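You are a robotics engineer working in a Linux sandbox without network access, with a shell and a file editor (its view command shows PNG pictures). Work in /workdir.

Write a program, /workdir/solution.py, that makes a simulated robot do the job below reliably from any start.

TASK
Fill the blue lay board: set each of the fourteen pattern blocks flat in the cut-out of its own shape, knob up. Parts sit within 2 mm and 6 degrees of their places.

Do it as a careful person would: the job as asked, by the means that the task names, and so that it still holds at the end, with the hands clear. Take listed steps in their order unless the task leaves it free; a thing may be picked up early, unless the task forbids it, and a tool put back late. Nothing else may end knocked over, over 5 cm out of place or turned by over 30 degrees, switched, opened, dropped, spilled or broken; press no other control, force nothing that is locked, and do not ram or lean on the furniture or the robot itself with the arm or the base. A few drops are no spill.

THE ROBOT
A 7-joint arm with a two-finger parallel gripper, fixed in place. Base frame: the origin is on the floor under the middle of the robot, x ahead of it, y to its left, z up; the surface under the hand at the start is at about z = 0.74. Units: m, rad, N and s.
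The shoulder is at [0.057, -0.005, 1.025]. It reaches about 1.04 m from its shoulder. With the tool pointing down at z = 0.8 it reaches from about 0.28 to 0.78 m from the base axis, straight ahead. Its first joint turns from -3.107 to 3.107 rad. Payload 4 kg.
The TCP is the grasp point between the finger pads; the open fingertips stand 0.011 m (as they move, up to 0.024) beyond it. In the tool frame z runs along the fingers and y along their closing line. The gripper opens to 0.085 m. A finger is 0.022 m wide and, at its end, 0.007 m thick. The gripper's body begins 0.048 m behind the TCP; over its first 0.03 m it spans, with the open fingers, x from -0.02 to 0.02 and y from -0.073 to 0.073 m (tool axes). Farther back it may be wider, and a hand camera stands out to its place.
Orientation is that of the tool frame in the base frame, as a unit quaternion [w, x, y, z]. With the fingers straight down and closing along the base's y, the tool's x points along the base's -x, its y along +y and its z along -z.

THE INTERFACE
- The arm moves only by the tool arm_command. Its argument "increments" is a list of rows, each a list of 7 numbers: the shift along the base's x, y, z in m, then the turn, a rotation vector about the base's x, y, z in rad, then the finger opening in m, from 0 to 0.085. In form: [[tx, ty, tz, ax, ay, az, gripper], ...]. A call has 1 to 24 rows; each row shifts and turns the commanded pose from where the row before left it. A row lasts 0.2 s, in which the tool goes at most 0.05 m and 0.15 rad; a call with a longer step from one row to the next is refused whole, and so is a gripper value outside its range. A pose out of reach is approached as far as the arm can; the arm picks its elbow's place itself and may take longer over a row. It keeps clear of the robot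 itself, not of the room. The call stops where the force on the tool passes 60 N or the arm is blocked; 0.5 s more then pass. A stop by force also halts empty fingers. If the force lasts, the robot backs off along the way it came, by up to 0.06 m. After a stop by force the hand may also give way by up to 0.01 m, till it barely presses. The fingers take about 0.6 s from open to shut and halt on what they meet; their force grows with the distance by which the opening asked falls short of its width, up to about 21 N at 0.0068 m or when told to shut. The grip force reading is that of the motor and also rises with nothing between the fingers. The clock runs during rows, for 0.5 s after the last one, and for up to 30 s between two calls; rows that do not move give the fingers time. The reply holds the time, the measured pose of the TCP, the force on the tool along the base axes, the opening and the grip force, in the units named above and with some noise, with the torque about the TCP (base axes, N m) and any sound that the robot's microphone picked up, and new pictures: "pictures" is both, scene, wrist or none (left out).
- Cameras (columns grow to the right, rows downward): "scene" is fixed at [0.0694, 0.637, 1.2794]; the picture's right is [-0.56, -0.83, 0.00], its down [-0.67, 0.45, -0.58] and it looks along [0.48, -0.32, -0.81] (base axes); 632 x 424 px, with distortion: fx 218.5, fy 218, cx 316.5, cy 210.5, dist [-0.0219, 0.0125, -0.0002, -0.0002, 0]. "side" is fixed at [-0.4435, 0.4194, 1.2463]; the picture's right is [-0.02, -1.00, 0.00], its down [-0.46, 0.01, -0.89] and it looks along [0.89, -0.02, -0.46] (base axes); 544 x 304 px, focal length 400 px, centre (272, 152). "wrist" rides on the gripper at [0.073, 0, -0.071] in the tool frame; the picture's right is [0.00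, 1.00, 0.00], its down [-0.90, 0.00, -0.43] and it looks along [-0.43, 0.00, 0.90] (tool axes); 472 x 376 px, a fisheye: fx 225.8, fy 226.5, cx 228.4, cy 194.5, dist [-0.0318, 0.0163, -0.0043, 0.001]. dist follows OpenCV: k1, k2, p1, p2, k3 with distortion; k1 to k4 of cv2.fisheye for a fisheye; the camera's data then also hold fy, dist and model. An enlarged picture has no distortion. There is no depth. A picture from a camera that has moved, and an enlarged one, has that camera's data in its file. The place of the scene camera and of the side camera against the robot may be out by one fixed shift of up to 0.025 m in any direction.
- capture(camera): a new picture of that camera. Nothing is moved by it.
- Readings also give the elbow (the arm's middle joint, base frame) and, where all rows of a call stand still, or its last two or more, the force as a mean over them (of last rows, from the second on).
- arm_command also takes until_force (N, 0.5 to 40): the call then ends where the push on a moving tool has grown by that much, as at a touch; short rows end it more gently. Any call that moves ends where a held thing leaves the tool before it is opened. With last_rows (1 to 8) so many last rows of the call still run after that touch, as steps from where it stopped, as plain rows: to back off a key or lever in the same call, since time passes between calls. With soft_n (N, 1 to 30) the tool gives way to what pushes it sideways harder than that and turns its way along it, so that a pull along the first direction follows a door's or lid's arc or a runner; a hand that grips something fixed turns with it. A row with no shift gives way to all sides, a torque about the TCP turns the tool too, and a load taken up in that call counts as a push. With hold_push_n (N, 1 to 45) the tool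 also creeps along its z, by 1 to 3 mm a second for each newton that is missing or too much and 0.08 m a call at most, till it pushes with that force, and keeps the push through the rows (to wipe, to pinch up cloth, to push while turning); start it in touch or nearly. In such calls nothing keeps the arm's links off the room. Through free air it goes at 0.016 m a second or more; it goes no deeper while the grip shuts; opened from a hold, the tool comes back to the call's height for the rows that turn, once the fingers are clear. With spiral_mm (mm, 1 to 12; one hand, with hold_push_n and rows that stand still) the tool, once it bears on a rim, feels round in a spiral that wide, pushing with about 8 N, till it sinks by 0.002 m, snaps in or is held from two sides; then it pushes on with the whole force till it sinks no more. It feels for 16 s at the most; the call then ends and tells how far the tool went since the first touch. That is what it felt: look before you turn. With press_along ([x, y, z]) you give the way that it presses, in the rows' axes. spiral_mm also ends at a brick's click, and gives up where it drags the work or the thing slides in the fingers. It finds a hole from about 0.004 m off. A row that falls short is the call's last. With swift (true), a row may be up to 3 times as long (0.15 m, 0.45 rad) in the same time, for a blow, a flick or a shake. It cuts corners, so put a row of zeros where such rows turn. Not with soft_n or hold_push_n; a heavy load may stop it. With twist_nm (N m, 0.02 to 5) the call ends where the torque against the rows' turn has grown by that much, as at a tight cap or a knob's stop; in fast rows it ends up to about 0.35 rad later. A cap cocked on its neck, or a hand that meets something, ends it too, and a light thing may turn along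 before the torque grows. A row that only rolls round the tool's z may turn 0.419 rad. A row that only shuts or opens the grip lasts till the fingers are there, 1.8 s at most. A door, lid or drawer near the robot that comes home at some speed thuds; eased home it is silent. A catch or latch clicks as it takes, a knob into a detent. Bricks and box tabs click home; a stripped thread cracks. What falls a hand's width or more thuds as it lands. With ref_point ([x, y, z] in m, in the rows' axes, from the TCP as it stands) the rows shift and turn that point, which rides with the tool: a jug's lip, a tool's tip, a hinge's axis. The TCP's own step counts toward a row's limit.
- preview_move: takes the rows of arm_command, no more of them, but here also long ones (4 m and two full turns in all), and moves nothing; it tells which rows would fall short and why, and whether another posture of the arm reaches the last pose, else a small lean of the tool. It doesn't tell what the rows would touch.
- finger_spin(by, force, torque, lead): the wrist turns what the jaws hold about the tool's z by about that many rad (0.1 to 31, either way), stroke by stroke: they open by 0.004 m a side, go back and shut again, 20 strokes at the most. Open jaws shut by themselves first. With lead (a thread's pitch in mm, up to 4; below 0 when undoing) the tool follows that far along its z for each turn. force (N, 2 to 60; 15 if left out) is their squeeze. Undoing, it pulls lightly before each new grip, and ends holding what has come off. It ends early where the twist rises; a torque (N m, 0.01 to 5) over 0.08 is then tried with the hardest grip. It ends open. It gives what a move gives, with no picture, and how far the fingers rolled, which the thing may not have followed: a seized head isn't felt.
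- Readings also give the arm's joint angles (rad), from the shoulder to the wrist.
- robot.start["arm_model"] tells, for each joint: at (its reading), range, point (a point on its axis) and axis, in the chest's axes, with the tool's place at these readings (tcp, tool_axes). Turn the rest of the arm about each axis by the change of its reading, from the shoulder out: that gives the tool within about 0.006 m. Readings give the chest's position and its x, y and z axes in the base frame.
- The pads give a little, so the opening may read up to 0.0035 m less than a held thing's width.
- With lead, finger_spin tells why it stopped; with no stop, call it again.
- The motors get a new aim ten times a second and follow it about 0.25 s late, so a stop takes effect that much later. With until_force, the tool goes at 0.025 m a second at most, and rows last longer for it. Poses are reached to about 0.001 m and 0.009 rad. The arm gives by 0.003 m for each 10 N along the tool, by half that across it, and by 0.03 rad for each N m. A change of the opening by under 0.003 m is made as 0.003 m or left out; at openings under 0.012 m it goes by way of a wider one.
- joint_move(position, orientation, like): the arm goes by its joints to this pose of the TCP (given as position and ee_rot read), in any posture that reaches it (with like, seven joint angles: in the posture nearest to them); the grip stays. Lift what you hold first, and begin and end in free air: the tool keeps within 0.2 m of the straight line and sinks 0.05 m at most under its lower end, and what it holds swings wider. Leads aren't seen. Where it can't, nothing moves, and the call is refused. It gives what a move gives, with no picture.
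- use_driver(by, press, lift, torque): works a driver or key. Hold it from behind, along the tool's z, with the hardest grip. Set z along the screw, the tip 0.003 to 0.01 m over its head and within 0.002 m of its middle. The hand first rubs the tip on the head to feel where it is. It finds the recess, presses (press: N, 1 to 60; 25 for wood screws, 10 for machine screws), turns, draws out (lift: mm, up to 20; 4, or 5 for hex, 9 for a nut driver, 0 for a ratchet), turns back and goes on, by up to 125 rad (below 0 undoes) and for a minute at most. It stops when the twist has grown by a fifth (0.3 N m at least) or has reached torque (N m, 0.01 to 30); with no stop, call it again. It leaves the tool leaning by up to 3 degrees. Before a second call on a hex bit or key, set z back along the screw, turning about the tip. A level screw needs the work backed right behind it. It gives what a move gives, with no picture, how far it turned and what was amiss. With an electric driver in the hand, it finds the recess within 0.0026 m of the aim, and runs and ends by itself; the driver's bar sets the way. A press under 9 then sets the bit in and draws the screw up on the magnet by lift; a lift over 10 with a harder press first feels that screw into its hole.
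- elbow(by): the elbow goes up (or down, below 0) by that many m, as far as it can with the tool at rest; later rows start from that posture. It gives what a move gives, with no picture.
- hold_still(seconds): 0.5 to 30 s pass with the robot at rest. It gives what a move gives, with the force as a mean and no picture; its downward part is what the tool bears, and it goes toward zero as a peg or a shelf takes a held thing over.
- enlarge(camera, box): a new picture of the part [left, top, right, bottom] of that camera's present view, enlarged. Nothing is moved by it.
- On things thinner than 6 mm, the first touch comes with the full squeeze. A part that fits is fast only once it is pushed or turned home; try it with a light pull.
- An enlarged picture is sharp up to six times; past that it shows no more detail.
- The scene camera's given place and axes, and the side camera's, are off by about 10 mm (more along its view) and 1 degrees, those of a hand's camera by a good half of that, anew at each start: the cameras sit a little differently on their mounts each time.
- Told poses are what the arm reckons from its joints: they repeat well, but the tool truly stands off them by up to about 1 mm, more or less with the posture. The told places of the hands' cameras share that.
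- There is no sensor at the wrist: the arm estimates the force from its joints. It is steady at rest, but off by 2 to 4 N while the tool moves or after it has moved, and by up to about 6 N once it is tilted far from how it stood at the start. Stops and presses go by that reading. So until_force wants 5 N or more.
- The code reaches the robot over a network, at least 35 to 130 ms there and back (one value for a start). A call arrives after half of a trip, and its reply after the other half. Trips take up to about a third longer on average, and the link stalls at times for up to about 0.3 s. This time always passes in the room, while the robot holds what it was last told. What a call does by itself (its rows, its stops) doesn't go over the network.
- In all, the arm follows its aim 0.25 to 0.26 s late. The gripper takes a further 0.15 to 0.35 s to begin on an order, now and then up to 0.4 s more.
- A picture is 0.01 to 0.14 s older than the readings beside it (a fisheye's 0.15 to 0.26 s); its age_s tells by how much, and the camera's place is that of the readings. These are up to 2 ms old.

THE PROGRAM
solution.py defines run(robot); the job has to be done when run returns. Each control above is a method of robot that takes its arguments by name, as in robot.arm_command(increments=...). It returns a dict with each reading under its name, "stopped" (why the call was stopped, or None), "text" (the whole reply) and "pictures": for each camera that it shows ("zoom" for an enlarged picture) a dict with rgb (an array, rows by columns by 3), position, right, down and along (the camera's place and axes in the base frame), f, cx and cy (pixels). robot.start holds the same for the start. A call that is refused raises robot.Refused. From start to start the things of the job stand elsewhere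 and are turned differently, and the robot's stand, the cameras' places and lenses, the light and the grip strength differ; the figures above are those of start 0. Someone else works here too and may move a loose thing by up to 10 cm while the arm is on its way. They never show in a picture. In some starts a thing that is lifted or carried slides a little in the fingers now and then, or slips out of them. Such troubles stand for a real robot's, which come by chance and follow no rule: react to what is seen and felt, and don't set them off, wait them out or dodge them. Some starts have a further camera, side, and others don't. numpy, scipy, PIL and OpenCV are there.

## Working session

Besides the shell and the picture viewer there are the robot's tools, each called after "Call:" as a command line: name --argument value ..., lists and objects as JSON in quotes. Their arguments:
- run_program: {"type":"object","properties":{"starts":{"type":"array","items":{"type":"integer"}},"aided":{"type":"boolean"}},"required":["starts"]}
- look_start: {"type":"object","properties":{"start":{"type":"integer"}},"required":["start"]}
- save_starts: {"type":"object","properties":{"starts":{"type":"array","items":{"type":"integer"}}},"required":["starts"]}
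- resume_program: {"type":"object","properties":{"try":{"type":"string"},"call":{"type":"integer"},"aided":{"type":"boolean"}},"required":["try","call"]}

Start 0 reads:
clock: 0.0
position: [0.4505, 0.0943, 1.044]
ee_rot: [-0.001, -0.001, 1.0, 0.0]
wrist_force: [0.0, 0.0, 0.0]
wrist_torque: [0.0, 0.0, 0.0]
opening: 0.0853
grasp_force: 0.0
joint angles: [-0.525, 0.438, -1.122, 1.569, 0.398, 1.389, 2.508]
elbow: [0.205, -0.0951, 1.408]
chest position: [0.0001, 0.0, 1.0247]
chest axes: [[1.0, 0.0, 0.0], [0.0, 1.0, 0.0], [0.0, 0.0, 1.0]]
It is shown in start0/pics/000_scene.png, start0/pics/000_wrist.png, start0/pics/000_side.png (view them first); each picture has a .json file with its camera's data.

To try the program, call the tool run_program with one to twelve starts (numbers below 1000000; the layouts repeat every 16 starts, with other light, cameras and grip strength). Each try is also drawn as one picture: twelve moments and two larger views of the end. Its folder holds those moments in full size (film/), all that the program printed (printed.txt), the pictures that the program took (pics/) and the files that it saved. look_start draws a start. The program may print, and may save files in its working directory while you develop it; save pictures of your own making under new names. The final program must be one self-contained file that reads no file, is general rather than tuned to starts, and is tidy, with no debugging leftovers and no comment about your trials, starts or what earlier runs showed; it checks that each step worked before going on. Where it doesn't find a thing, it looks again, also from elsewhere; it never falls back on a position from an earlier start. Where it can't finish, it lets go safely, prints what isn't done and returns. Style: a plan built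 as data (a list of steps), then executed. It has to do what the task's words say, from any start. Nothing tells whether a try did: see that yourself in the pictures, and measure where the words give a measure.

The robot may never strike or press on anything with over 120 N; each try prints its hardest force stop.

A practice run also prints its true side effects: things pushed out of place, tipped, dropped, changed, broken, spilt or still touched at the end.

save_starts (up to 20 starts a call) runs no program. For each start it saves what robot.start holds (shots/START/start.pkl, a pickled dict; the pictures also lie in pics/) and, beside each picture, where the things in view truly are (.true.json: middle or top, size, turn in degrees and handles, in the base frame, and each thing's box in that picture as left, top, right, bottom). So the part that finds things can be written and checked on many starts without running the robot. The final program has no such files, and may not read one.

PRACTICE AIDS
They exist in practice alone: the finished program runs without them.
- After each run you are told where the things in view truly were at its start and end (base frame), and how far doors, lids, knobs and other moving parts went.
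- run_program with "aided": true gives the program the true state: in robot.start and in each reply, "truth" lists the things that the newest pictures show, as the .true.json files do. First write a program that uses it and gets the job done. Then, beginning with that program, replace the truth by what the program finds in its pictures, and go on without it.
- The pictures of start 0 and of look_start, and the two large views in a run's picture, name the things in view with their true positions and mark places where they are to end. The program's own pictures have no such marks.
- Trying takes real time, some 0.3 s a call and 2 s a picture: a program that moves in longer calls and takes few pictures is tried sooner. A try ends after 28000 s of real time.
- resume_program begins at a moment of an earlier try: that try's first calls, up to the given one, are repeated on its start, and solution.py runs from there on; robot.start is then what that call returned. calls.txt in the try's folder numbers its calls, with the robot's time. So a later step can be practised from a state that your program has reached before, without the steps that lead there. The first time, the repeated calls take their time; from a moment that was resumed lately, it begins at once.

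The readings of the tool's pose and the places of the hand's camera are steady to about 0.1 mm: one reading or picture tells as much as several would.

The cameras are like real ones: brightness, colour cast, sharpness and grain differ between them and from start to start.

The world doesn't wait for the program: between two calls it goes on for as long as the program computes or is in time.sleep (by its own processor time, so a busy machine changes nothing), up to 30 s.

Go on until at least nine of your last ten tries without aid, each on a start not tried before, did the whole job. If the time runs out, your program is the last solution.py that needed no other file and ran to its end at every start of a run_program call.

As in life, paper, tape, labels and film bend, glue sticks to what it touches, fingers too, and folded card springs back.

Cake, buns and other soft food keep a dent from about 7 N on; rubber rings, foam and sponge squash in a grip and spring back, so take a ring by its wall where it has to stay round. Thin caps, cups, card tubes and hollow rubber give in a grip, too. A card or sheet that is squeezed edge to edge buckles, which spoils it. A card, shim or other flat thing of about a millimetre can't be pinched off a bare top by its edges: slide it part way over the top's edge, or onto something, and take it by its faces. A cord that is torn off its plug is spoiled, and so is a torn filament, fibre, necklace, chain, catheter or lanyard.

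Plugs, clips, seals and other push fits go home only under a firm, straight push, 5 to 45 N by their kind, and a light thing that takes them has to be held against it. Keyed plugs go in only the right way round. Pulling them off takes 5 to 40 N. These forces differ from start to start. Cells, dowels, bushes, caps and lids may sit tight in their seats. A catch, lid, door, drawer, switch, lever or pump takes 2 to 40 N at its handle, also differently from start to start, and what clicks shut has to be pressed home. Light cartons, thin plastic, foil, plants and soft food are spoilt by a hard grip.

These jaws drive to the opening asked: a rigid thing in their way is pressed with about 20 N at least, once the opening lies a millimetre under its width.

```bash
cd /workdir; ls -laR . | head -50; for f in start0/pics/*.json; do echo $f; cat $f; echo; done; nproc; free -g; python3 -c "import cv2, scipy, numpy; print(cv2.__version__, scipy.__version__, numpy.__version__)"
```

```text
.:
total 16
drwxr-xr-x  4 agent agent 4096 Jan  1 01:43 .
drwxr-xr-x 22 root  root  4096 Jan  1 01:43 ..
drwxr-xr-x  2 agent agent 4096 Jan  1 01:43 pics
drwxr-xr-x  3 agent agent 4096 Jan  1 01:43 start0

./pics:
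total 8
drwxr-xr-x 2 agent agent 4096 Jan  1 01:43 .
drwxr-xr-x 4 agent agent 4096 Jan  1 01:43 ..

./start0:
total 12
drwxr-xr-x 3 agent agent 4096 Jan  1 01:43 .
drwxr-xr-x 4 agent agent 4096 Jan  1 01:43 ..
drwxr-xr-x 2 agent agent 4096 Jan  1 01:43 pics

./start0/pics:
total 904
drwxr-xr-x 2 agent agent   4096 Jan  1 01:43 .
drwxr-xr-x 3 agent agent   4096 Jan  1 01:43 ..
-rw-r--r-- 1 agent agent    278 Jan  1  1970 000_scene.json
-rw-r--r-- 1 agent agent 330716 Jan  1  1970 000_scene.png
-rw-r--r-- 1 agent agent    199 Jan  1  1970 000_side.json
-rw-r--r-- 1 agent agent 267704 Jan  1  1970 000_side.png
-rw-r--r-- 1 agent agent    269 Jan  1  1970 000_wrist.json
-rw-r--r-- 1 agent agent 302682 Jan  1  1970 000_wrist.png
start0/pics/000_scene.json
{"position": [0.0694, 0.637, 1.2794], "right": [-0.5579, -0.8299, 0.0], "down": [-0.6747, 0.4535, -0.5824], "along": [0.4833, -0.3249, -0.8129], "f": 218.5, "cx": 316.5, "cy": 210.5, "fy": 218.0, "dist": [-0.0219, 0.0125, -0.0002, -0.0002, 0], "model": "radial", "age_s": 0.118}
start0/pics/000_side.json
{"position": [-0.4435, 0.4194, 1.2463], "right": [-0.0226, -0.9997, 0.0], "down": [-0.4597, 0.0104, -0.888], "along": [0.8878, -0.0201, -0.4598], "f": 400.0, "cx": 272.0, "cy": 152.0, "age_s": 0.117}
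start0/pics/000_wrist.json
{"position": [0.3772, 0.0942, 1.1138], "right": [-0.0026, 1.0, 0.001], "down": [0.9033, 0.0019, 0.4288], "along": [0.4288, 0.002, -0.9033], "f": 225.8, "cx": 228.4, "cy": 194.5, "fy": 226.5, "dist": [-0.0318, 0.0163, -0.0043, 0.001], "model": "fisheye", "age_s": 0.226}
2
               total        used        free      shared  buff/cache   available
Mem:               3           0           3           0           0           3
Swap:              0           0           0
4.12.0 1.16.1 2.3.5
```

View /workdir/start0/pics/000_scene.png

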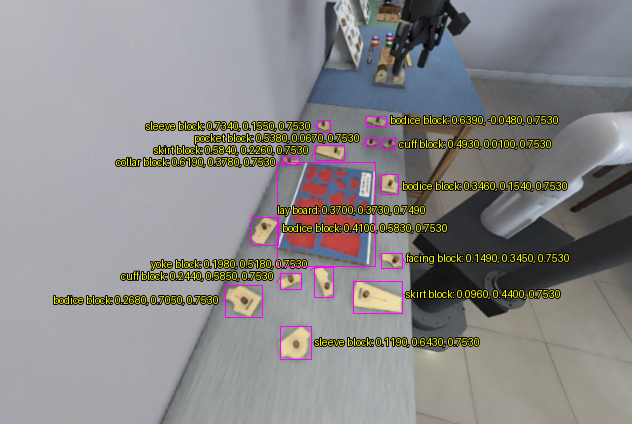

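View /workdir/start0/pics/000_wrist.png

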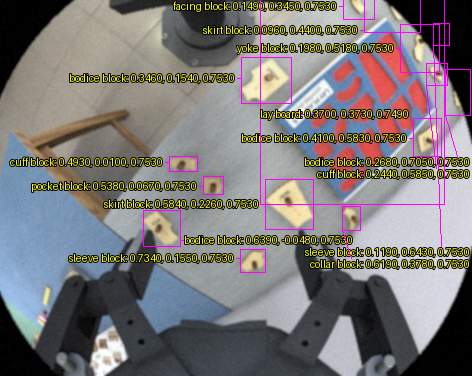

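View /workdir/start0/pics/000_side.png

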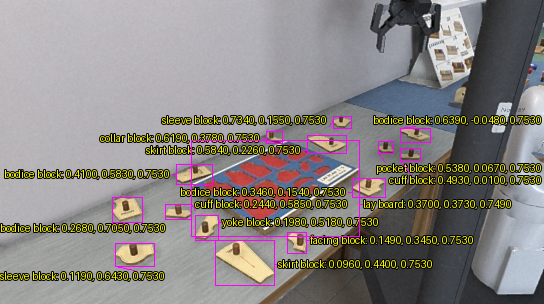

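Call:
save_starts --starts '[0,1,2,3,4,5,6,7,8,9,10,11,12,13,14,15]'

```text
shots/0: start.pkl, pics/000_scene.true.json, pics/000_wrist.true.json, pics/000_side.true.json
shots/1: start.pkl, pics/000_scene.true.json, pics/000_wrist.true.json, pics/000_side.true.json
shots/2: start.pkl, pics/000_scene.true.json, pics/000_wrist.true.json, pics/000_side.true.json
shots/3: start.pkl, pics/000_scene.true.json, pics/000_wrist.true.json, pics/000_side.true.json
shots/4: start.pkl, pics/000_scene.true.json, pics/000_wrist.true.json, pics/000_side.true.json
shots/5: start.pkl, pics/000_scene.true.json, pics/000_wrist.true.json, pics/000_side.true.json
shots/6: start.pkl, pics/000_scene.true.json, pics/000_wrist.true.json, pics/000_side.true.json
shots/7: start.pkl, pics/000_scene.true.json, pics/000_wrist.true.json, pics/000_side.true.json
shots/8: start.pkl, pics/000_scene.true.json, pics/000_wrist.true.json, pics/000_side.true.json
shots/9: start.pkl, pics/000_scene.true.json, pics/000_wrist.true.json, pics/000_side.true.json
shots/10: start.pkl, pics/000_scene.true.json, pics/000_wrist.true.json, pics/000_side.true.json
shots/11: start.pkl, pics/000_scene.true.json, pics/000_wrist.true.json, pics/000_side.true.json
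shots/12: start.pkl, pics/000_scene.true.json, pics/000_wrist.true.json, pics/000_side.true.json
shots/13: start.pkl, pics/000_scene.true.json, pics/000_wrist.true.json, pics/000_side.true.json
shots/14: start.pkl, pics/000_scene.true.json, pics/000_wrist.true.json, pics/000_side.true.json
shots/15: start.pkl, pics/000_scene.true.json, pics/000_wrist.true.json, pics/000_side.true.json
```

```bash
cd /workdir; ls -la shots/0 shots/0/pics; cat shots/0/pics/000_scene.true.json; python3 -c "
import pickle
d=pickle.load(open('shots/0/start.pkl','rb'))
for k,v in d.items():
    if k=='pictures':
        for c,p in v.items():
            print(c,{kk:(vv if kk!='rgb' else vv.shape) for kk,vv in p.items()})
    else: print(k,repr(v))
"
```

```text
shots/0:
total 1808
drwxr-xr-x  3 agent agent    4096 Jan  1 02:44 .
drwxr-xr-x 18 agent agent    4096 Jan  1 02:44 ..
drwxr-xr-x  2 agent agent    4096 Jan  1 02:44 pics
-rw-r--r--  1 agent agent 1835730 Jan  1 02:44 start.pkl

shots/0/pics:
total 876
drwxr-xr-x 2 agent agent   4096 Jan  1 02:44 .
drwxr-xr-x 3 agent agent   4096 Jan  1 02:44 ..
-rw-r--r-- 1 agent agent    278 Jan  1  1970 000_scene.json
-rw-r--r-- 1 agent agent 315174 Jan  1  1970 000_scene.png
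-rw-r--r-- 1 agent agent   2597 Jan  1  1970 000_scene.true.json
-rw-r--r-- 1 agent agent    199 Jan  1  1970 000_side.json
-rw-r--r-- 1 agent agent 255344 Jan  1  1970 000_side.png
-rw-r--r-- 1 agent agent   2597 Jan  1  1970 000_side.true.json
-rw-r--r-- 1 agent agent    269 Jan  1  1970 000_wrist.json
-rw-r--r-- 1 agent agent 286907 Jan  1  1970 000_wrist.png
-rw-r--r-- 1 agent agent   2587 Jan  1  1970 000_wrist.true.json
{"time_s": 0.0, "things": [{"name": "skirt block", "centre": [0.584, 0.226, 0.753], "size": [0.07, 0.104, 0.026], "yaw": -50.0, "tilt": 0, "foot_top_z": [0.74, 0.766], "box": [315, 145, 344, 160]}, {"name": "skirt block", "centre": [0.096, 0.44, 0.753], "size": [0.06, 0.11, 0.026], "yaw": 132.0, "tilt": 0, "foot_top_z": [0.74, 0.766], "box": [353, 281, 402, 313]}, {"name": "bodice block", "centre": [0.346, 0.154, 0.753], "size": [0.052, 0.082, 0.026], "yaw": -136.0, "tilt": 0, "foot_top_z": [0.74, 0.766], "box": [381, 174, 398, 194]}, {"name": "bodice block", "centre": [0.268, 0.705, 0.753], "size": [0.052, 0.082, 0.026], "yaw": -60.0, "tilt": 0, "foot_top_z": [0.74, 0.766], "box": [225, 285, 262, 317]}, {"name": "bodice block", "centre": [0.41, 0.583, 0.753], "size": [0.05, 0.083, 0.026], "yaw": 31.0, "tilt": 0, "foot_top_z": [0.74, 0.766], "box": [251, 217, 278, 245]}, {"name": "bodice block", "centre": [0.639, -0.048, 0.753], "size": [0.05, 0.083, 0.026], "yaw": -58.0, "tilt": 0, "foot_top_z": [0.74, 0.766], "box": [366, 116, 386, 127]}, {"name": "sleeve block", "centre": [0.119, 0.643, 0.753], "size": [0.07, 0.048, 0.026], "yaw": 92.0, "tilt": 0, "foot_top_z": [0.74, 0.766], "box": [280, 326, 311, 359]}, {"name": "sleeve block", "centre": [0.734, 0.155, 0.753], "size": [0.07, 0.048, 0.026], "yaw": -30.0, "tilt": 0, "foot_top_z": [0.74, 0.766], "box":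 [317, 120, 330, 132]}, {"name": "yoke block", "centre": [0.198, 0.518, 0.753], "size": [0.07, 0.03, 0.026], "yaw": 168.0, "tilt": 0, "foot_top_z": [0.74, 0.766], "box": [314, 267, 333, 297]}, {"name": "collar block", "centre": [0.619, 0.378, 0.753], "size": [0.072, 0.029, 0.026], "yaw": 32.0, "tilt": 0, "foot_top_z": [0.74, 0.766], "box": [282, 156, 299, 165]}, {"name": "facing block", "centre": [0.149, 0.345, 0.753], "size": [0.042, 0.044, 0.026], "yaw": -25.0, "tilt": 0, "foot_top_z": [0.74, 0.766], "box": [381, 253, 402, 268]}, {"name": "pocket block", "centre": [0.538, 0.067, 0.753], "size": [0.032, 0.038, 0.026], "yaw": 176.0, "tilt": 0, "foot_top_z": [0.74, 0.766], "box": [366, 138, 377, 147]}, {"name": "cuff block", "centre": [0.493, 0.01, 0.753], "size": [0.052, 0.022, 0.026], "yaw": -94.0, "tilt": 0, "foot_top_z": [0.74, 0.766], "box": [382, 138, 395, 149]}, {"name": "cuff block", "centre": [0.244, 0.585, 0.753], "size": [0.052, 0.022, 0.026], "yaw": -99.0, "tilt": 0, "foot_top_z": [0.74, 0.766], "box": [280, 273, 301, 289]}, {"name": "lay board", "centre": [0.37, 0.373, 0.749], "size": [0.332, 0.238, 0.018], "yaw": -45.0, "tilt": 0, "foot_top_z": [0.74, 0.758], "box": [277, 162, 375, 266]}]}stopped None
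text 'clock: 0.0\nposition: [0.4505, 0.0943, 1.044]\nee_rot: [-0.001, -0.001, 1.0, 0.0]\nwrist_force: [0.0, 0.0, 0.0]\nwrist_torque: [0.0, 0.0, 0.0]\nopening: 0.0853\ngrasp_force: 0.0\njoint angles: [-0.525, 0.438, -1.122, 1.569, 0.398, 1.389, 2.508]\nelbow: [0.205, -0.0951, 1.408]\nchest position: [0.0001, 0.0, 1.0247]\nchest axes: [[1.0, 0.0, 0.0], [0.0, 1.0, 0.0], [0.0, 0.0, 1.0]]'
clock 0.0
position [0.4505, 0.0943, 1.044]
ee_rot [-0.001, -0.001, 1.0, 0.0]
wrist_force [0.0, 0.0, 0.0]
wrist_torque [0.0, 0.0, 0.0]
opening 0.0853
grasp_force 0.0
joint angles [-0.525, 0.438, -1.122, 1.569, 0.398, 1.389, 2.508]
elbow [0.205, -0.0951, 1.408]
chest position [0.0001, 0.0, 1.0247]
chest axes [[1.0, 0.0, 0.0], [0.0, 1.0, 0.0], [0.0, 0.0, 1.0]]
scene {'position': array([0.0694, 0.637 , 1.2794]), 'right': array([-0.5579, -0.8299,  0.    ]), 'down': array([-0.6747,  0.4535, -0.5824]), 'along': array([ 0.4833, -0.3249, -0.8129]), 'f': 218.5, 'cx': 316.5, 'cy': 210.5, 'fy': 218.0, 'dist': array([-0.0219,  0.0125, -0.0002, -0.0002,  0.    ]), 'model': 'radial', 'age_s': 0.118, 'rgb': (424, 632, 3)}
wrist {'position': array([0.3772, 0.0942, 1.1138]), 'right': array([-0.0026,  1.    ,  0.001 ]), 'down': array([0.9033, 0.0019, 0.4288]), 'along': array([ 0.4288,  0.002 , -0.9033]), 'f': 225.8, 'cx': 228.4, 'cy': 194.5, 'fy': 226.5, 'dist': array([-0.0318,  0.0163, -0.0043,  0.001 ]), 'model': 'fisheye', 'age_s': 0.226, 'rgb': (376, 472, 3)}
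side {'position': array([-0.4435,  0.4194,  1.2463]), 'right': array([-0.0226, -0.9997,  0.    ]), 'down': array([-0.4597,  0.0104, -0.888 ]), 'along': array([ 0.8878, -0.0201, -0.4598]), 'f': 400.0, 'cx': 272.0, 'cy': 152.0, 'age_s': 0.117, 'rgb': (304, 544, 3)}
arm_model {'at': [-0.52517, 0.43773, -1.12294, 1.56957, 0.39776, 1.38841, 2.50786], 'range': [[-3.05433, 3.05433], [-2.19911, 2.19911], [-3.05433, 3.05433], [0.03491, 2.53073], [-3.05433, 3.05433], [-2.04204, 2.04204], [-3.05433, 3.05433]], 'point': [[0.06, 0.0, -0.1284], [0.0573, -0.0047, 0.0], [0.1313, -0.0549, 0.1905], [0.2053, -0.0946, 0.3835], [0.3672, 0.032, 0.3479], [0.4509, 0.0939, 0.3286], [0.4505, 0.0941, 0.1612]], 'axis': [[0.0, 0.0, 1.0], [0.5013, 0.8653, 0.0], [-0.3668, 0.2125, -0.9057], [-0.4894, 0.7839, 0.3821], [-0.7916, -0.5831, 0.1825], [-0.5929, 0.8053, 0.0014], [0.0017, -0.0005, 1.0]], 'slides': [False, False, False, False, False, False, False], 'tcp': [0.4503, 0.0942, 0.0191], 'tool_axes': [[-1.0, -0.0009, 0.0017], [-0.0009, 1.0, 0.0005], [-0.0017, 0.0005, -1.0]]}
```

```bash
cd /workdir; python3 -c "
import json,pickle,numpy as np
for s in range(16):
    t=json.load(open(f'shots/{s}/pics/000_scene.true.json'))['things']
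    d=pickle.load(open(f'shots/{s}/start.pkl','rb'))
    print('---',s,d['position'],d['ee_rot'],d['chest position'],[k for k in d if k in('scene','side','wrist')], d['scene']['position'], d['wrist']['f'],d['wrist']['rgb'].shape,d['scene']['rgb'].shape)
    for x in t: print('  ',x['name'],x['centre'],x['size'],x['yaw'],x['foot_top_z'], 'r=%.2f'%np.hypot(*x['centre'][:2]))
"
```

```text
Traceback (most recent call last):
  File "<string>", line 6, in <module>
    print('---',s,d['position'],d['ee_rot'],d['chest position'],[k for k in d if k in('scene','side','wrist')], d['scene']['position'], d['wrist']['f'],d['wrist']['rgb'].shape,d['scene']['rgb'].shape)
                                                                                                                ~^^^^^^^^^
KeyError: 'scene'
```

```bash
cd /workdir; mkdir -p v; python3 -c "
import cv2,numpy as np
for cam,n in (('scene',4),('wrist',4)):
    ims=[cv2.imread(f'shots/{s}/pics/000_{cam}.png') for s in range(16)]
    h=max(i.shape[0] for i in ims); w=max(i.shape[1] for i in ims)
    ims=[cv2.copyMakeBorder(i,0,h-i.shape[0],0,w-i.shape[1],0) for i in ims]
    cv2.imwrite(f'v/all_{cam}.png',np.vstack([np.hstack(ims[r*4:r*4+4]) for r in range(4)]))
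"
```

```text
(no output)
```

```bash
cd /workdir; python3 -c "
import json,pickle,numpy as np
for s in range(16):
    t=json.load(open(f'shots/{s}/pics/000_scene.true.json'))['things']
    d=pickle.load(open(f'shots/{s}/start.pkl','rb'))
    P=d['pictures']
    print('---',s,d['position'],d['ee_rot'],d['chest position'],list(P), P['scene']['position'], P['wrist']['f'],P['wrist']['rgb'].shape,P['scene']['rgb'].shape, len(t))
    if s<3:
      for x in t: print('  ',x['name'],x['centre'],x['size'],x['yaw'],x['foot_top_z'], 'r=%.2f'%np.hypot(*x['centre'][:2]))
    else:
      r=[np.hypot(*x['centre'][:2]) for x in t]
      print('   r',round(min(r),2),round(max(r),2),[ (x['name'],x['centre'],x['size'],x['yaw']) for x in t if 'block' not in x['name']])
"
```

```text
--- 0 [0.4505, 0.0943, 1.044] [-0.001, -0.001, 1.0, 0.0] [0.0001, 0.0, 1.0247] ['scene', 'wrist', 'side'] [0.0694 0.637  1.2794] 225.8 (376, 472, 3) (424, 632, 3) 15
   skirt block [0.584, 0.226, 0.753] [0.07, 0.104, 0.026] -50.0 [0.74, 0.766] r=0.63
   skirt block [0.096, 0.44, 0.753] [0.06, 0.11, 0.026] 132.0 [0.74, 0.766] r=0.45
   bodice block [0.346, 0.154, 0.753] [0.052, 0.082, 0.026] -136.0 [0.74, 0.766] r=0.38
   bodice block [0.268, 0.705, 0.753] [0.052, 0.082, 0.026] -60.0 [0.74, 0.766] r=0.75
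   bodice block [0.41, 0.583, 0.753] [0.05, 0.083, 0.026] 31.0 [0.74, 0.766] r=0.71
   bodice block [0.639, -0.048, 0.753] [0.05, 0.083, 0.026] -58.0 [0.74, 0.766] r=0.64
   sleeve block [0.119, 0.643, 0.753] [0.07, 0.048, 0.026] 92.0 [0.74, 0.766] r=0.65
   sleeve block [0.734, 0.155, 0.753] [0.07, 0.048, 0.026] -30.0 [0.74, 0.766] r=0.75
   yoke block [0.198, 0.518, 0.753] [0.07, 0.03, 0.026] 168.0 [0.74, 0.766] r=0.55
   collar block [0.619, 0.378, 0.753] [0.072, 0.029, 0.026] 32.0 [0.74, 0.766] r=0.73
   facing block [0.149, 0.345, 0.753] [0.042, 0.044, 0.026] -25.0 [0.74, 0.766] r=0.38
   pocket block [0.538, 0.067, 0.753] [0.032, 0.038, 0.026] 176.0 [0.74, 0.766] r=0.54
   cuff block [0.493, 0.01, 0.753] [0.052, 0.022, 0.026] -94.0 [0.74, 0.766] r=0.49
   cuff block [0.244, 0.585, 0.753] [0.052, 0.022, 0.026] -99.0 [0.74, 0.766] r=0.63
   lay board [0.37, 0.373, 0.749] [0.332, 0.238, 0.018] -45.0 [0.74, 0.758] r=0.53
--- 1 [0.4601, 0.0116, 1.0785] [0.001, 0.0, 1.0, 0.0] [-0.0, 0.0, 1.0248] ['scene', 'wrist', 'side'] [ 0.2406 -0.4796  1.2843] 225.8 (376, 472, 3) (424, 632, 3) 15
   skirt block [0.585, -0.469, 0.753] [0.07, 0.104, 0.026] -101.0 [0.74, 0.766] r=0.75
   skirt block [0.644, 0.461, 0.753] [0.06, 0.11, 0.026] -147.0 [0.74, 0.766] r=0.79
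   bodice block [0.356, -0.323, 0.753] [0.052, 0.082, 0.026] 151.0 [0.74, 0.766] r=0.48
   bodice block [0.499, 0.375, 0.753] [0.052, 0.082, 0.026] -110.0 [0.74, 0.766] r=0.62
   bodice block [0.531, 0.27, 0.753] [0.05, 0.083, 0.026] -117.0 [0.74, 0.766] r=0.60
   bodice block [0.406, -0.212, 0.753] [0.05, 0.083, 0.026] 98.0 [0.74, 0.766] r=0.46
   sleeve block [0.397, 0.268, 0.753] [0.07, 0.048, 0.026] -177.0 [0.74, 0.766] r=0.48
   sleeve block [0.66, -0.357, 0.753] [0.07, 0.048, 0.026] -146.0 [0.74, 0.766] r=0.75
   yoke block [0.454, 0.495, 0.753] [0.07, 0.03, 0.026] 8.0 [0.74, 0.766] r=0.67
   collar block [0.56, -0.29, 0.753] [0.072, 0.029, 0.026] -53.0 [0.74, 0.766] r=0.63
   facing block [0.371, 0.419, 0.753] [0.042, 0.044, 0.026] 105.0 [0.74, 0.766] r=0.56
   pocket block [0.447, -0.385, 0.753] [0.032, 0.038, 0.026] 3.0 [0.74, 0.766] r=0.59
   cuff block [0.63, -0.253, 0.753] [0.052, 0.022, 0.026] -113.0 [0.74, 0.766] r=0.68
   cuff block [0.305, 0.228, 0.753] [0.052, 0.022, 0.026] -115.0 [0.74, 0.766] r=0.38
   lay board [0.525, 0.002, 0.749] [0.332, 0.238, 0.018] -90.0 [0.74, 0.758] r=0.53
--- 2 [0.4834, 0.2482, 1.042] [0.0, 0.0, 1.0, 0.0] [0.0002, -0.0, 1.0247] ['scene', 'wrist', 'side'] [0.0677 0.4754 1.4458] 225.8 (376, 472, 3) (424, 632, 3) 15
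   skirt block [0.499, -0.234, 0.753] [0.07, 0.104, 0.026] 97.0 [0.74, 0.766] r=0.55
   skirt block [0.412, 0.355, 0.753] [0.06, 0.11, 0.026] -5.0 [0.74, 0.766] r=0.54
   bodice block [0.364, -0.273, 0.753] [0.052, 0.082, 0.026] -8.0 [0.74, 0.766] r=0.46
   bodice block [0.642, 0.492, 0.753] [0.052, 0.082, 0.026] 49.0 [0.74, 0.766] r=0.81
   bodice block [0.68, 0.319, 0.753] [0.05, 0.083, 0.026] -1.0 [0.74, 0.766] r=0.75
   bodice block [0.551, -0.373, 0.753] [0.05, 0.083, 0.026] -21.0 [0.74, 0.766] r=0.67
   sleeve block [0.477, 0.482, 0.753] [0.07, 0.048, 0.026] -115.0 [0.74, 0.766] r=0.68
   sleeve block [0.638, -0.219, 0.753] [0.07, 0.048, 0.026] -109.0 [0.74, 0.766] r=0.67
   yoke block [0.56, 0.329, 0.753] [0.07, 0.03, 0.026] 8.0 [0.74, 0.766] r=0.65
   collar block [0.363, -0.196, 0.753] [0.072, 0.029, 0.026] 5.0 [0.74, 0.766] r=0.41
   facing block [0.695, 0.214, 0.753] [0.042, 0.044, 0.026] -17.0 [0.74, 0.766] r=0.73
   pocket block [0.664, -0.34, 0.753] [0.032, 0.038, 0.026] 70.0 [0.74, 0.766] r=0.75
   cuff block [0.711, -0.124, 0.753] [0.052, 0.022, 0.026] -114.0 [0.74, 0.766] r=0.72
   cuff block [0.332, 0.387, 0.753] [0.052, 0.022, 0.026] -84.0 [0.74, 0.766] r=0.51
   lay board [0.525, 0.052, 0.749] [0.332, 0.238, 0.018] -90.0 [0.74, 0.758] r=0.53
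--- 3 [0.4343, 0.1508, 1.0708] [0.0, -0.001, 1.0, 0.0] [0.0002, -0.0001, 1.0247] ['scene', 'wrist', 'side'] [ 0.0773 -0.6294  1.291 ] 225.8 (376, 472, 3) (424, 632, 3) 15
   r 0.41 0.76 [('lay board', [0.475, -0.048, 0.749], [0.332, 0.238, 0.018], -90.0)]
--- 4 [0.0789, 0.4774, 1.0169] [0.0, 0.0, 1.0, 0.0] [-0.0, 0.0, 1.0249] ['scene', 'wrist', 'side'] [ 0.4114 -0.4672  1.4519] 225.8 (376, 472, 3) (424, 632, 3) 14
   r 0.4 0.81 []
--- 5 [0.4691, -0.274, 1.02] [0.0, -0.001, 1.0, -0.001] [0.0, 0.0001, 1.0248] ['scene', 'wrist', 'side'] [0.074  0.4822 1.2852] 225.8 (376, 472, 3) (424, 632, 3) 15
   r 0.41 0.85 [('lay board', [0.575, 0.002, 0.749], [0.332, 0.238, 0.018], -90.0)]
--- 6 [0.0127, 0.4366, 1.0132] [0.0, 0.0, 1.0, 0.0] [0.0, 0.0, 1.0246] ['scene', 'wrist', 'side'] [ 0.3936 -0.6198  1.4464] 225.8 (376, 472, 3) (424, 632, 3) 15
   r 0.36 0.8 [('lay board', [0.37, 0.373, 0.749], [0.332, 0.238, 0.018], -45.0)]
--- 7 [0.4303, 0.1623, 1.0583] [0.0, 0.0, 1.0, 0.0] [0.0, -0.0, 1.0249] ['scene', 'wrist', 'side'] [ 0.2502 -0.4886  1.2882] 225.8 (376, 472, 3) (424, 632, 3) 15
   r 0.46 0.9 [('lay board', [0.625, 0.052, 0.749], [0.332, 0.238, 0.018], -90.0)]
--- 8 [0.5013, 0.024, 1.0698] [0.0, 0.0, 1.0, 0.0] [0.0001, -0.0, 1.025] ['scene', 'wrist', 'side'] [ 0.4213 -0.6203  1.2955] 225.8 (376, 472, 3) (424, 632, 3) 14
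   r 0.35 0.84 []
--- 9 [0.1998, 0.4141, 1.076] [0.0, 0.0, 1.0, 0.0] [0.0, 0.0001, 1.0247] ['scene', 'wrist', 'side'] [ 0.4148 -0.4685  1.452 ] 225.8 (376, 472, 3) (424, 632, 3) 15
   r 0.52 0.81 [('lay board', [0.441, 0.373, 0.749], [0.332, 0.238, 0.018], -45.0)]
--- 10 [0.4371, 0.141, 1.0721] [0.0, -0.001, 1.0, -0.001] [0.0001, -0.0001, 1.0248] ['scene', 'wrist', 'side'] [0.0605 0.6213 1.286 ] 225.8 (376, 472, 3) (424, 632, 3) 15
   r 0.36 0.78 [('lay board', [0.475, 0.052, 0.749], [0.332, 0.238, 0.018], -90.0)]
--- 11 [0.3765, -0.3674, 1.0058] [0.0, 0.0, 1.0, 0.0] [0.0, -0.0002, 1.0248] ['scene', 'wrist', 'side'] [ 0.06   -0.6256  1.2818] 225.8 (376, 472, 3) (424, 632, 3) 15
   r 0.3 0.77 [('lay board', [0.475, -0.098, 0.749], [0.332, 0.238, 0.018], -90.0)]
--- 12 [0.4918, 0.2331, 0.9898] [0.001, 0.0, 1.0, 0.001] [-0.0001, -0.0001, 1.0248] ['scene', 'wrist', 'side'] [ 0.3977 -0.4745  1.4412] 225.8 (376, 472, 3) (424, 632, 3) 15
   r 0.36 0.81 [('lay board', [0.405, 0.337, 0.749], [0.332, 0.238, 0.018], -45.0)]
--- 13 [0.2958, 0.3516, 1.0189] [0.0, 0.0, 1.0, -0.001] [0.0, 0.0, 1.0249] ['scene', 'wrist', 'side'] [ 0.4096 -0.6148  1.2954] 225.8 (376, 472, 3) (424, 632, 3) 15
   r 0.34 0.74 [('lay board', [0.334, 0.408, 0.749], [0.332, 0.238, 0.018], -45.0)]
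--- 14 [0.5454, -0.1083, 0.9855] [0.0, 0.0, 1.0, 0.0] [0.0, -0.0001, 1.0247] ['scene', 'wrist', 'side'] [0.0685 0.4938 1.277 ] 225.8 (376, 472, 3) (424, 632, 3) 14
   r 0.45 0.85 []
--- 15 [0.2443, 0.3895, 1.0829] [0.0, 0.0, 1.0, 0.001] [-0.0, -0.0, 1.0248] ['scene', 'wrist', 'side'] [ 0.4078 -0.4686  1.4483] 225.8 (376, 472, 3) (424, 632, 3) 15
   r 0.47 0.81 [('lay board', [0.441, 0.302, 0.749], [0.332, 0.238, 0.018], -45.0)]
```

View /workdir/v/all_scene.png

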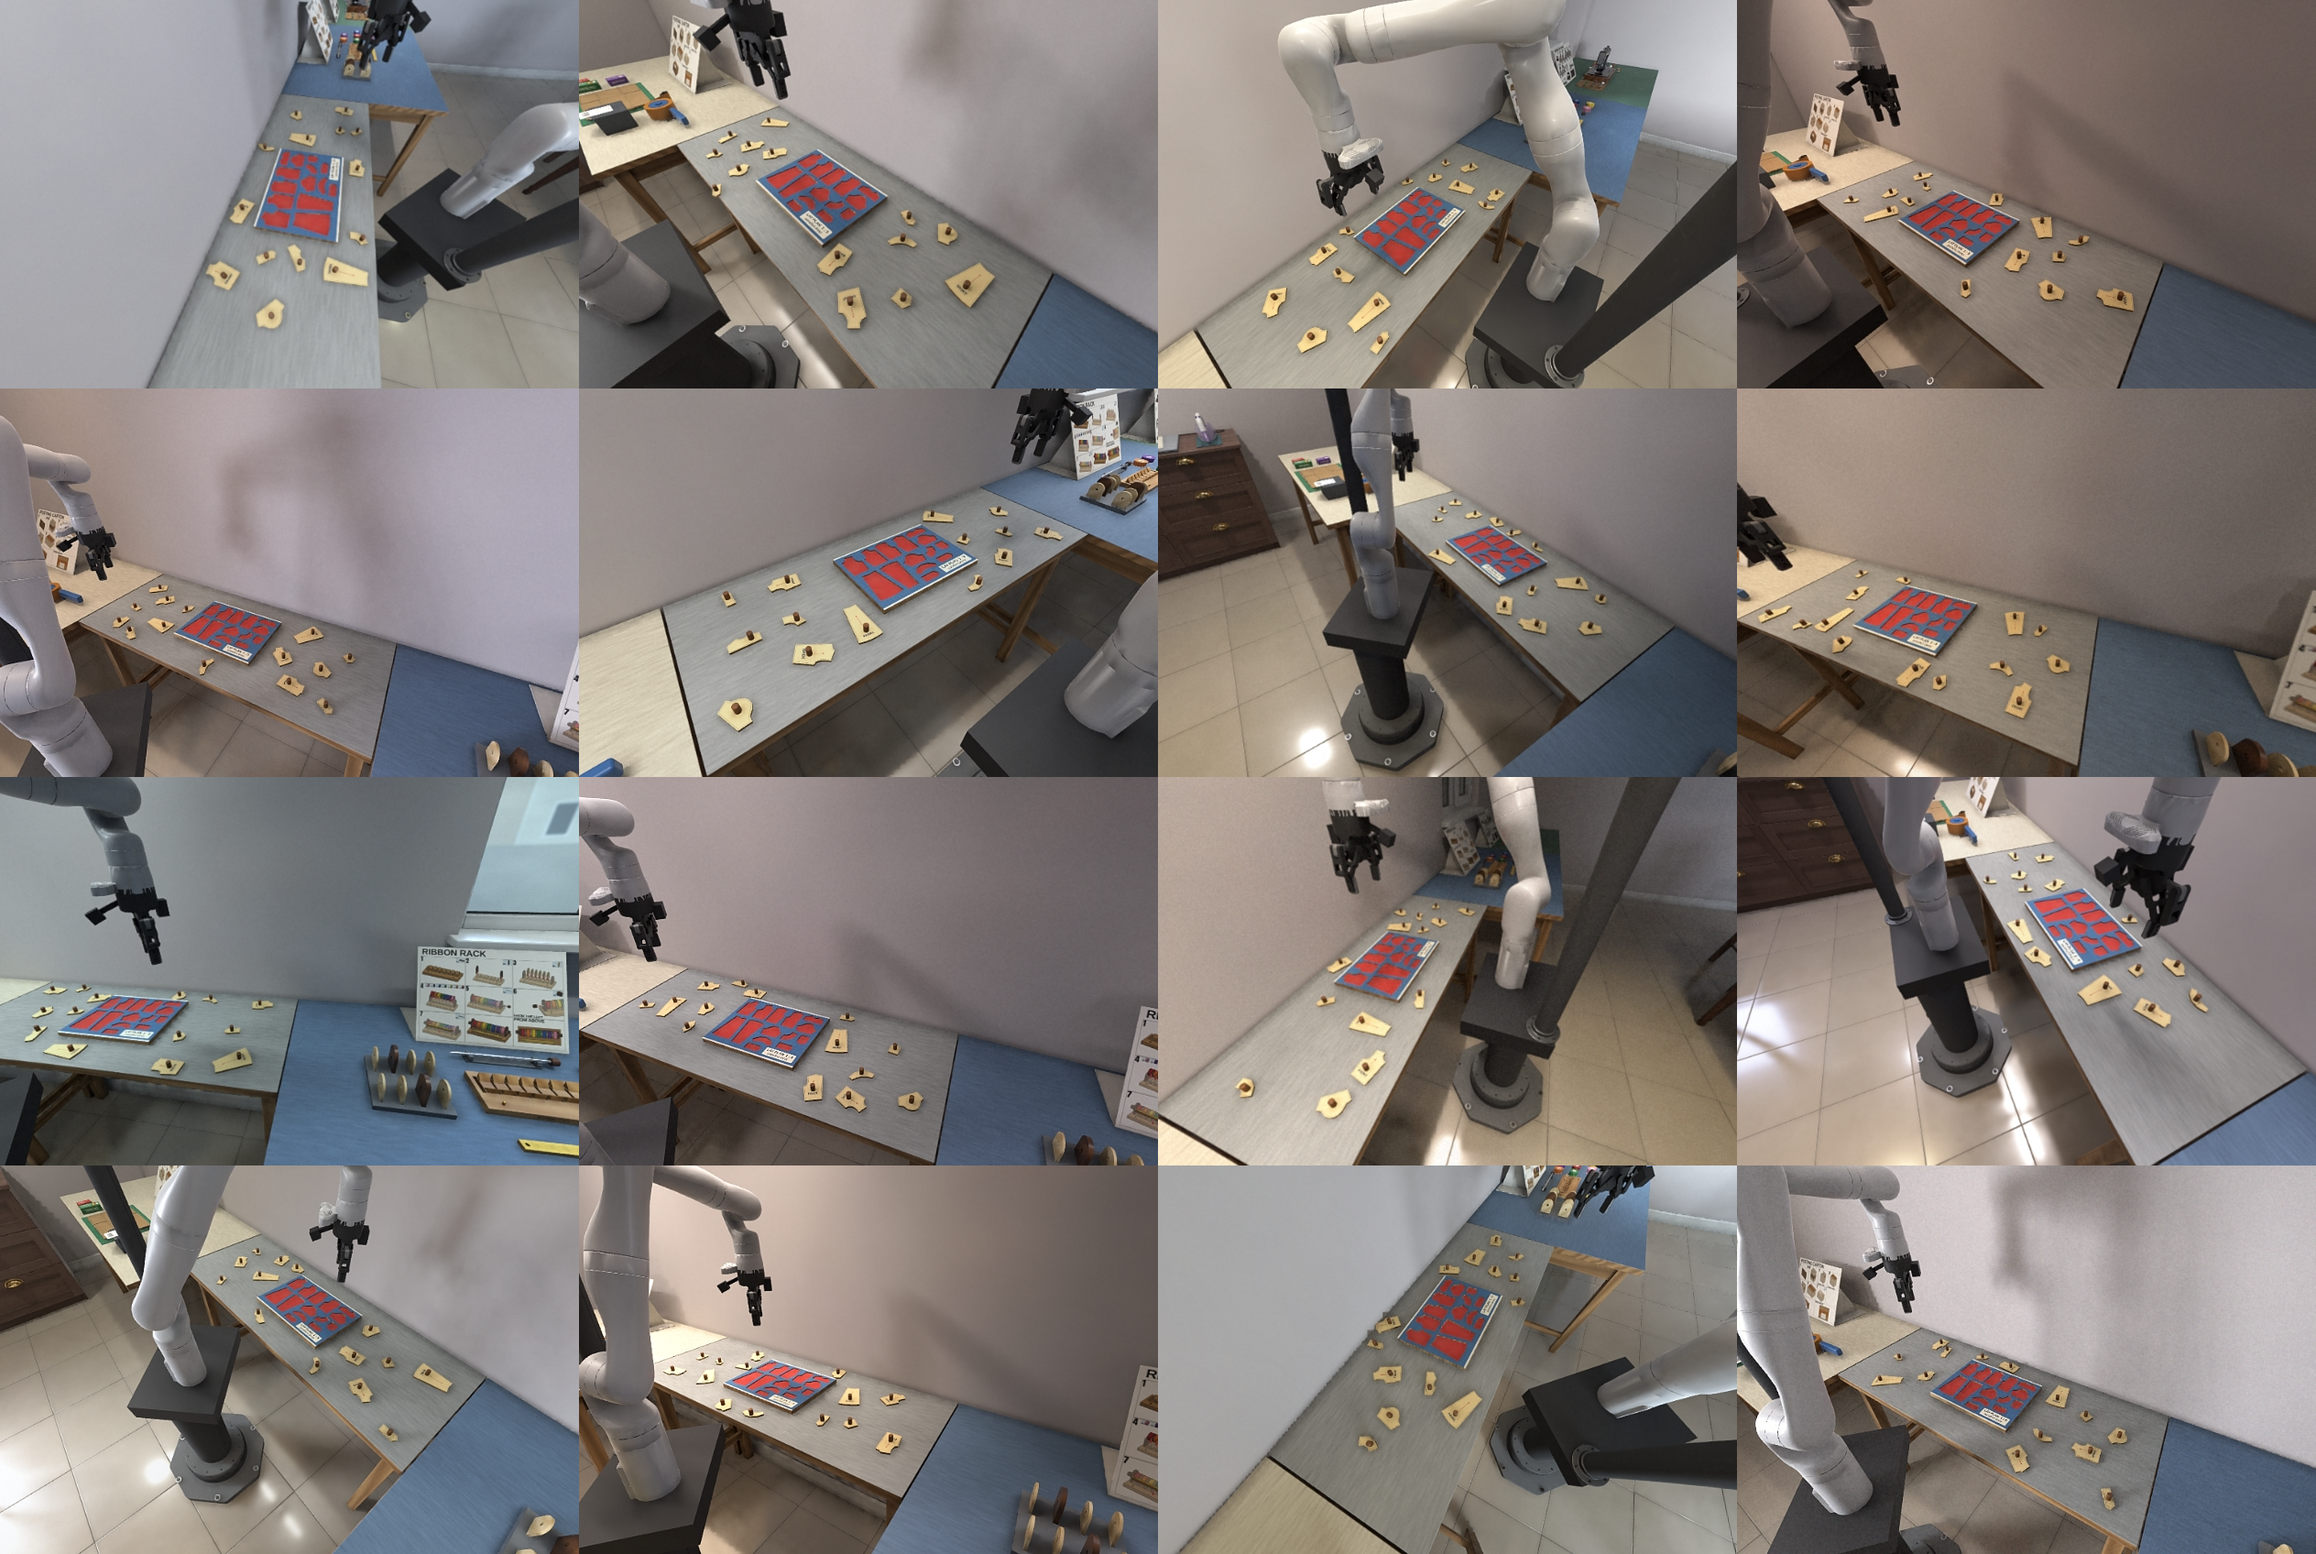

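View /workdir/v/all_wrist.png

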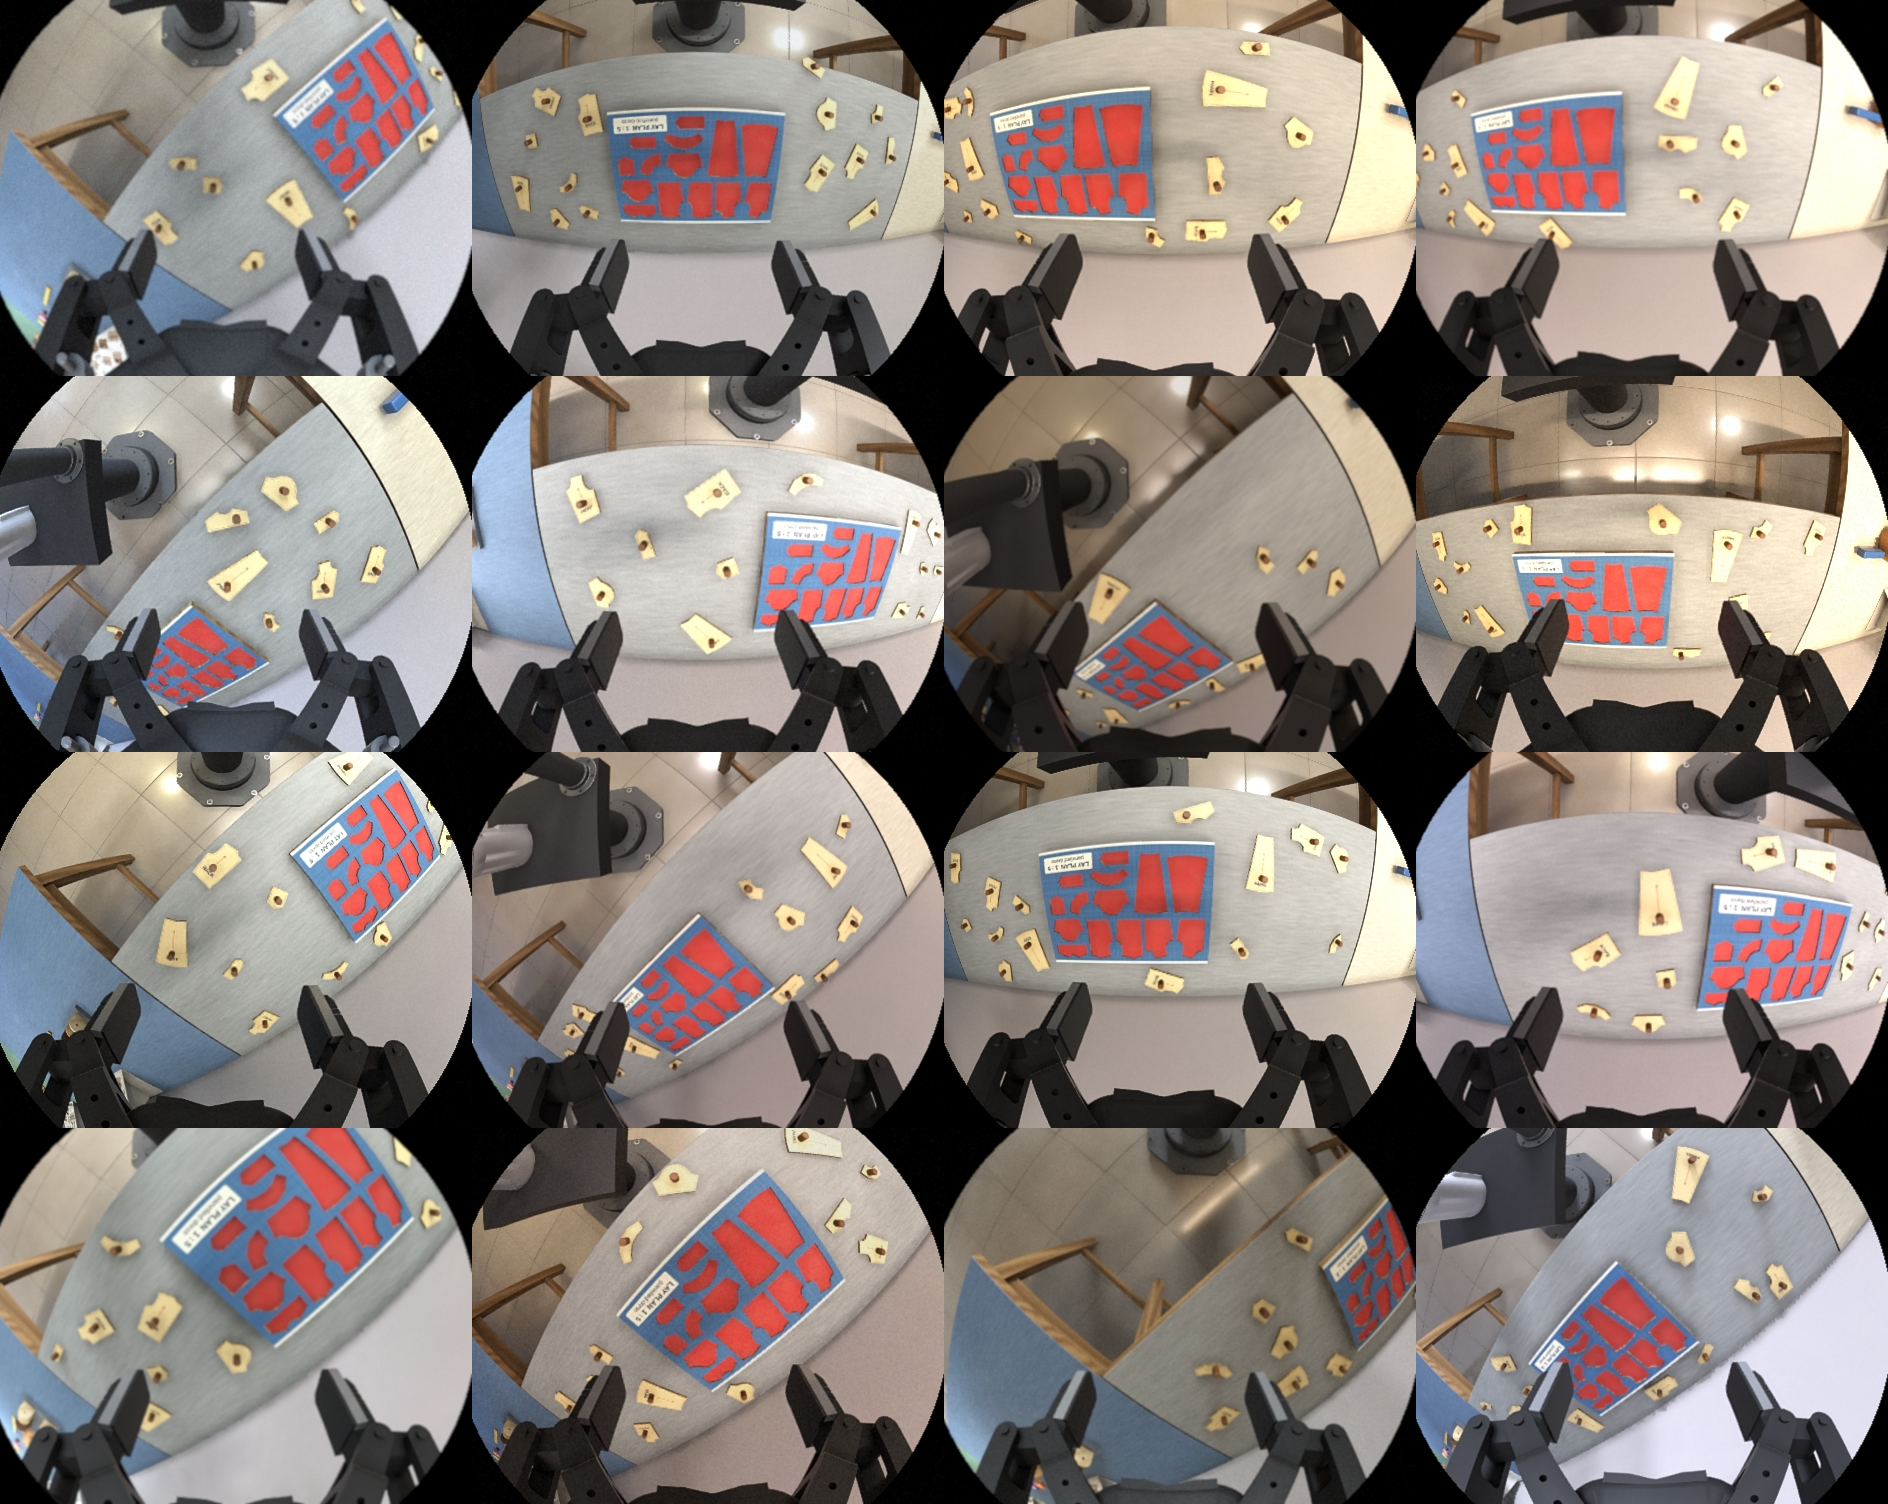

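```bash
cd /workdir; cat > solution.py <<'EOF'
import numpy as np, pickle
from scipy.spatial.transform import Rotation as Rot
def quat(q): return Rot.from_quat([q[1],q[2],q[3],q[0]])
def down(yaw): return Rot.from_euler('z',yaw)*Rot.from_euler('y',np.pi)
def run(robot):
    st={'r':robot.start}; log=[robot.start]
    def go(p,R,g=0.085,pics='none'):
        r=st['r']; p0=np.array(r['position']); R0=quat(r['ee_rot'])
        d=np.array(p)-p0; w=(R*R0.inv()).as_rotvec()
        n=int(max(np.ceil(np.linalg.norm(d)/0.045),np.ceil(np.linalg.norm(w)/0.14),1))
        r=robot.arm_command(increments=[list(d/n)+list(w/n)+[g]]*n,pictures=pics)
        st['r']=r; log.append(r); print(r['text']); return r
    def zoom(c,b):
        r=robot.enlarge(camera=c,box=b); log.append(r); print(r['text']); print({k:(v if k!='rgb' else v.shape) for k,v in r['pictures']['zoom'].items()}); print(list(r))
    print(robot.start.get('truth'))
    go([0.525,0.0,0.90],down(0),pics='both')
    zoom('wrist',[60,20,400,290])
    zoom('wrist',[130,20,300,155])
    zoom('wrist',[190,60,270,124])
    zoom('wrist',[0,0,472,376])
    go([0.531,0.27,0.82],down(0),pics='both')
    zoom('wrist',[130,80,330,240])
    zoom('scene',[160,60,280,180])
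    go([0.531,0.27,0.80],down(0),g=0.03,pics='both')
    zoom('wrist',[130,110,330,270])
    r=robot.capture(camera='wrist'); print(r['text']); print(list(r))
    print(robot.preview_move(increments=[[0.3,0.2,0,0,0,0,0.03]]))
    pickle.dump(log,open('log.pkl','wb'))
EOF
```

```text
(no output)
```

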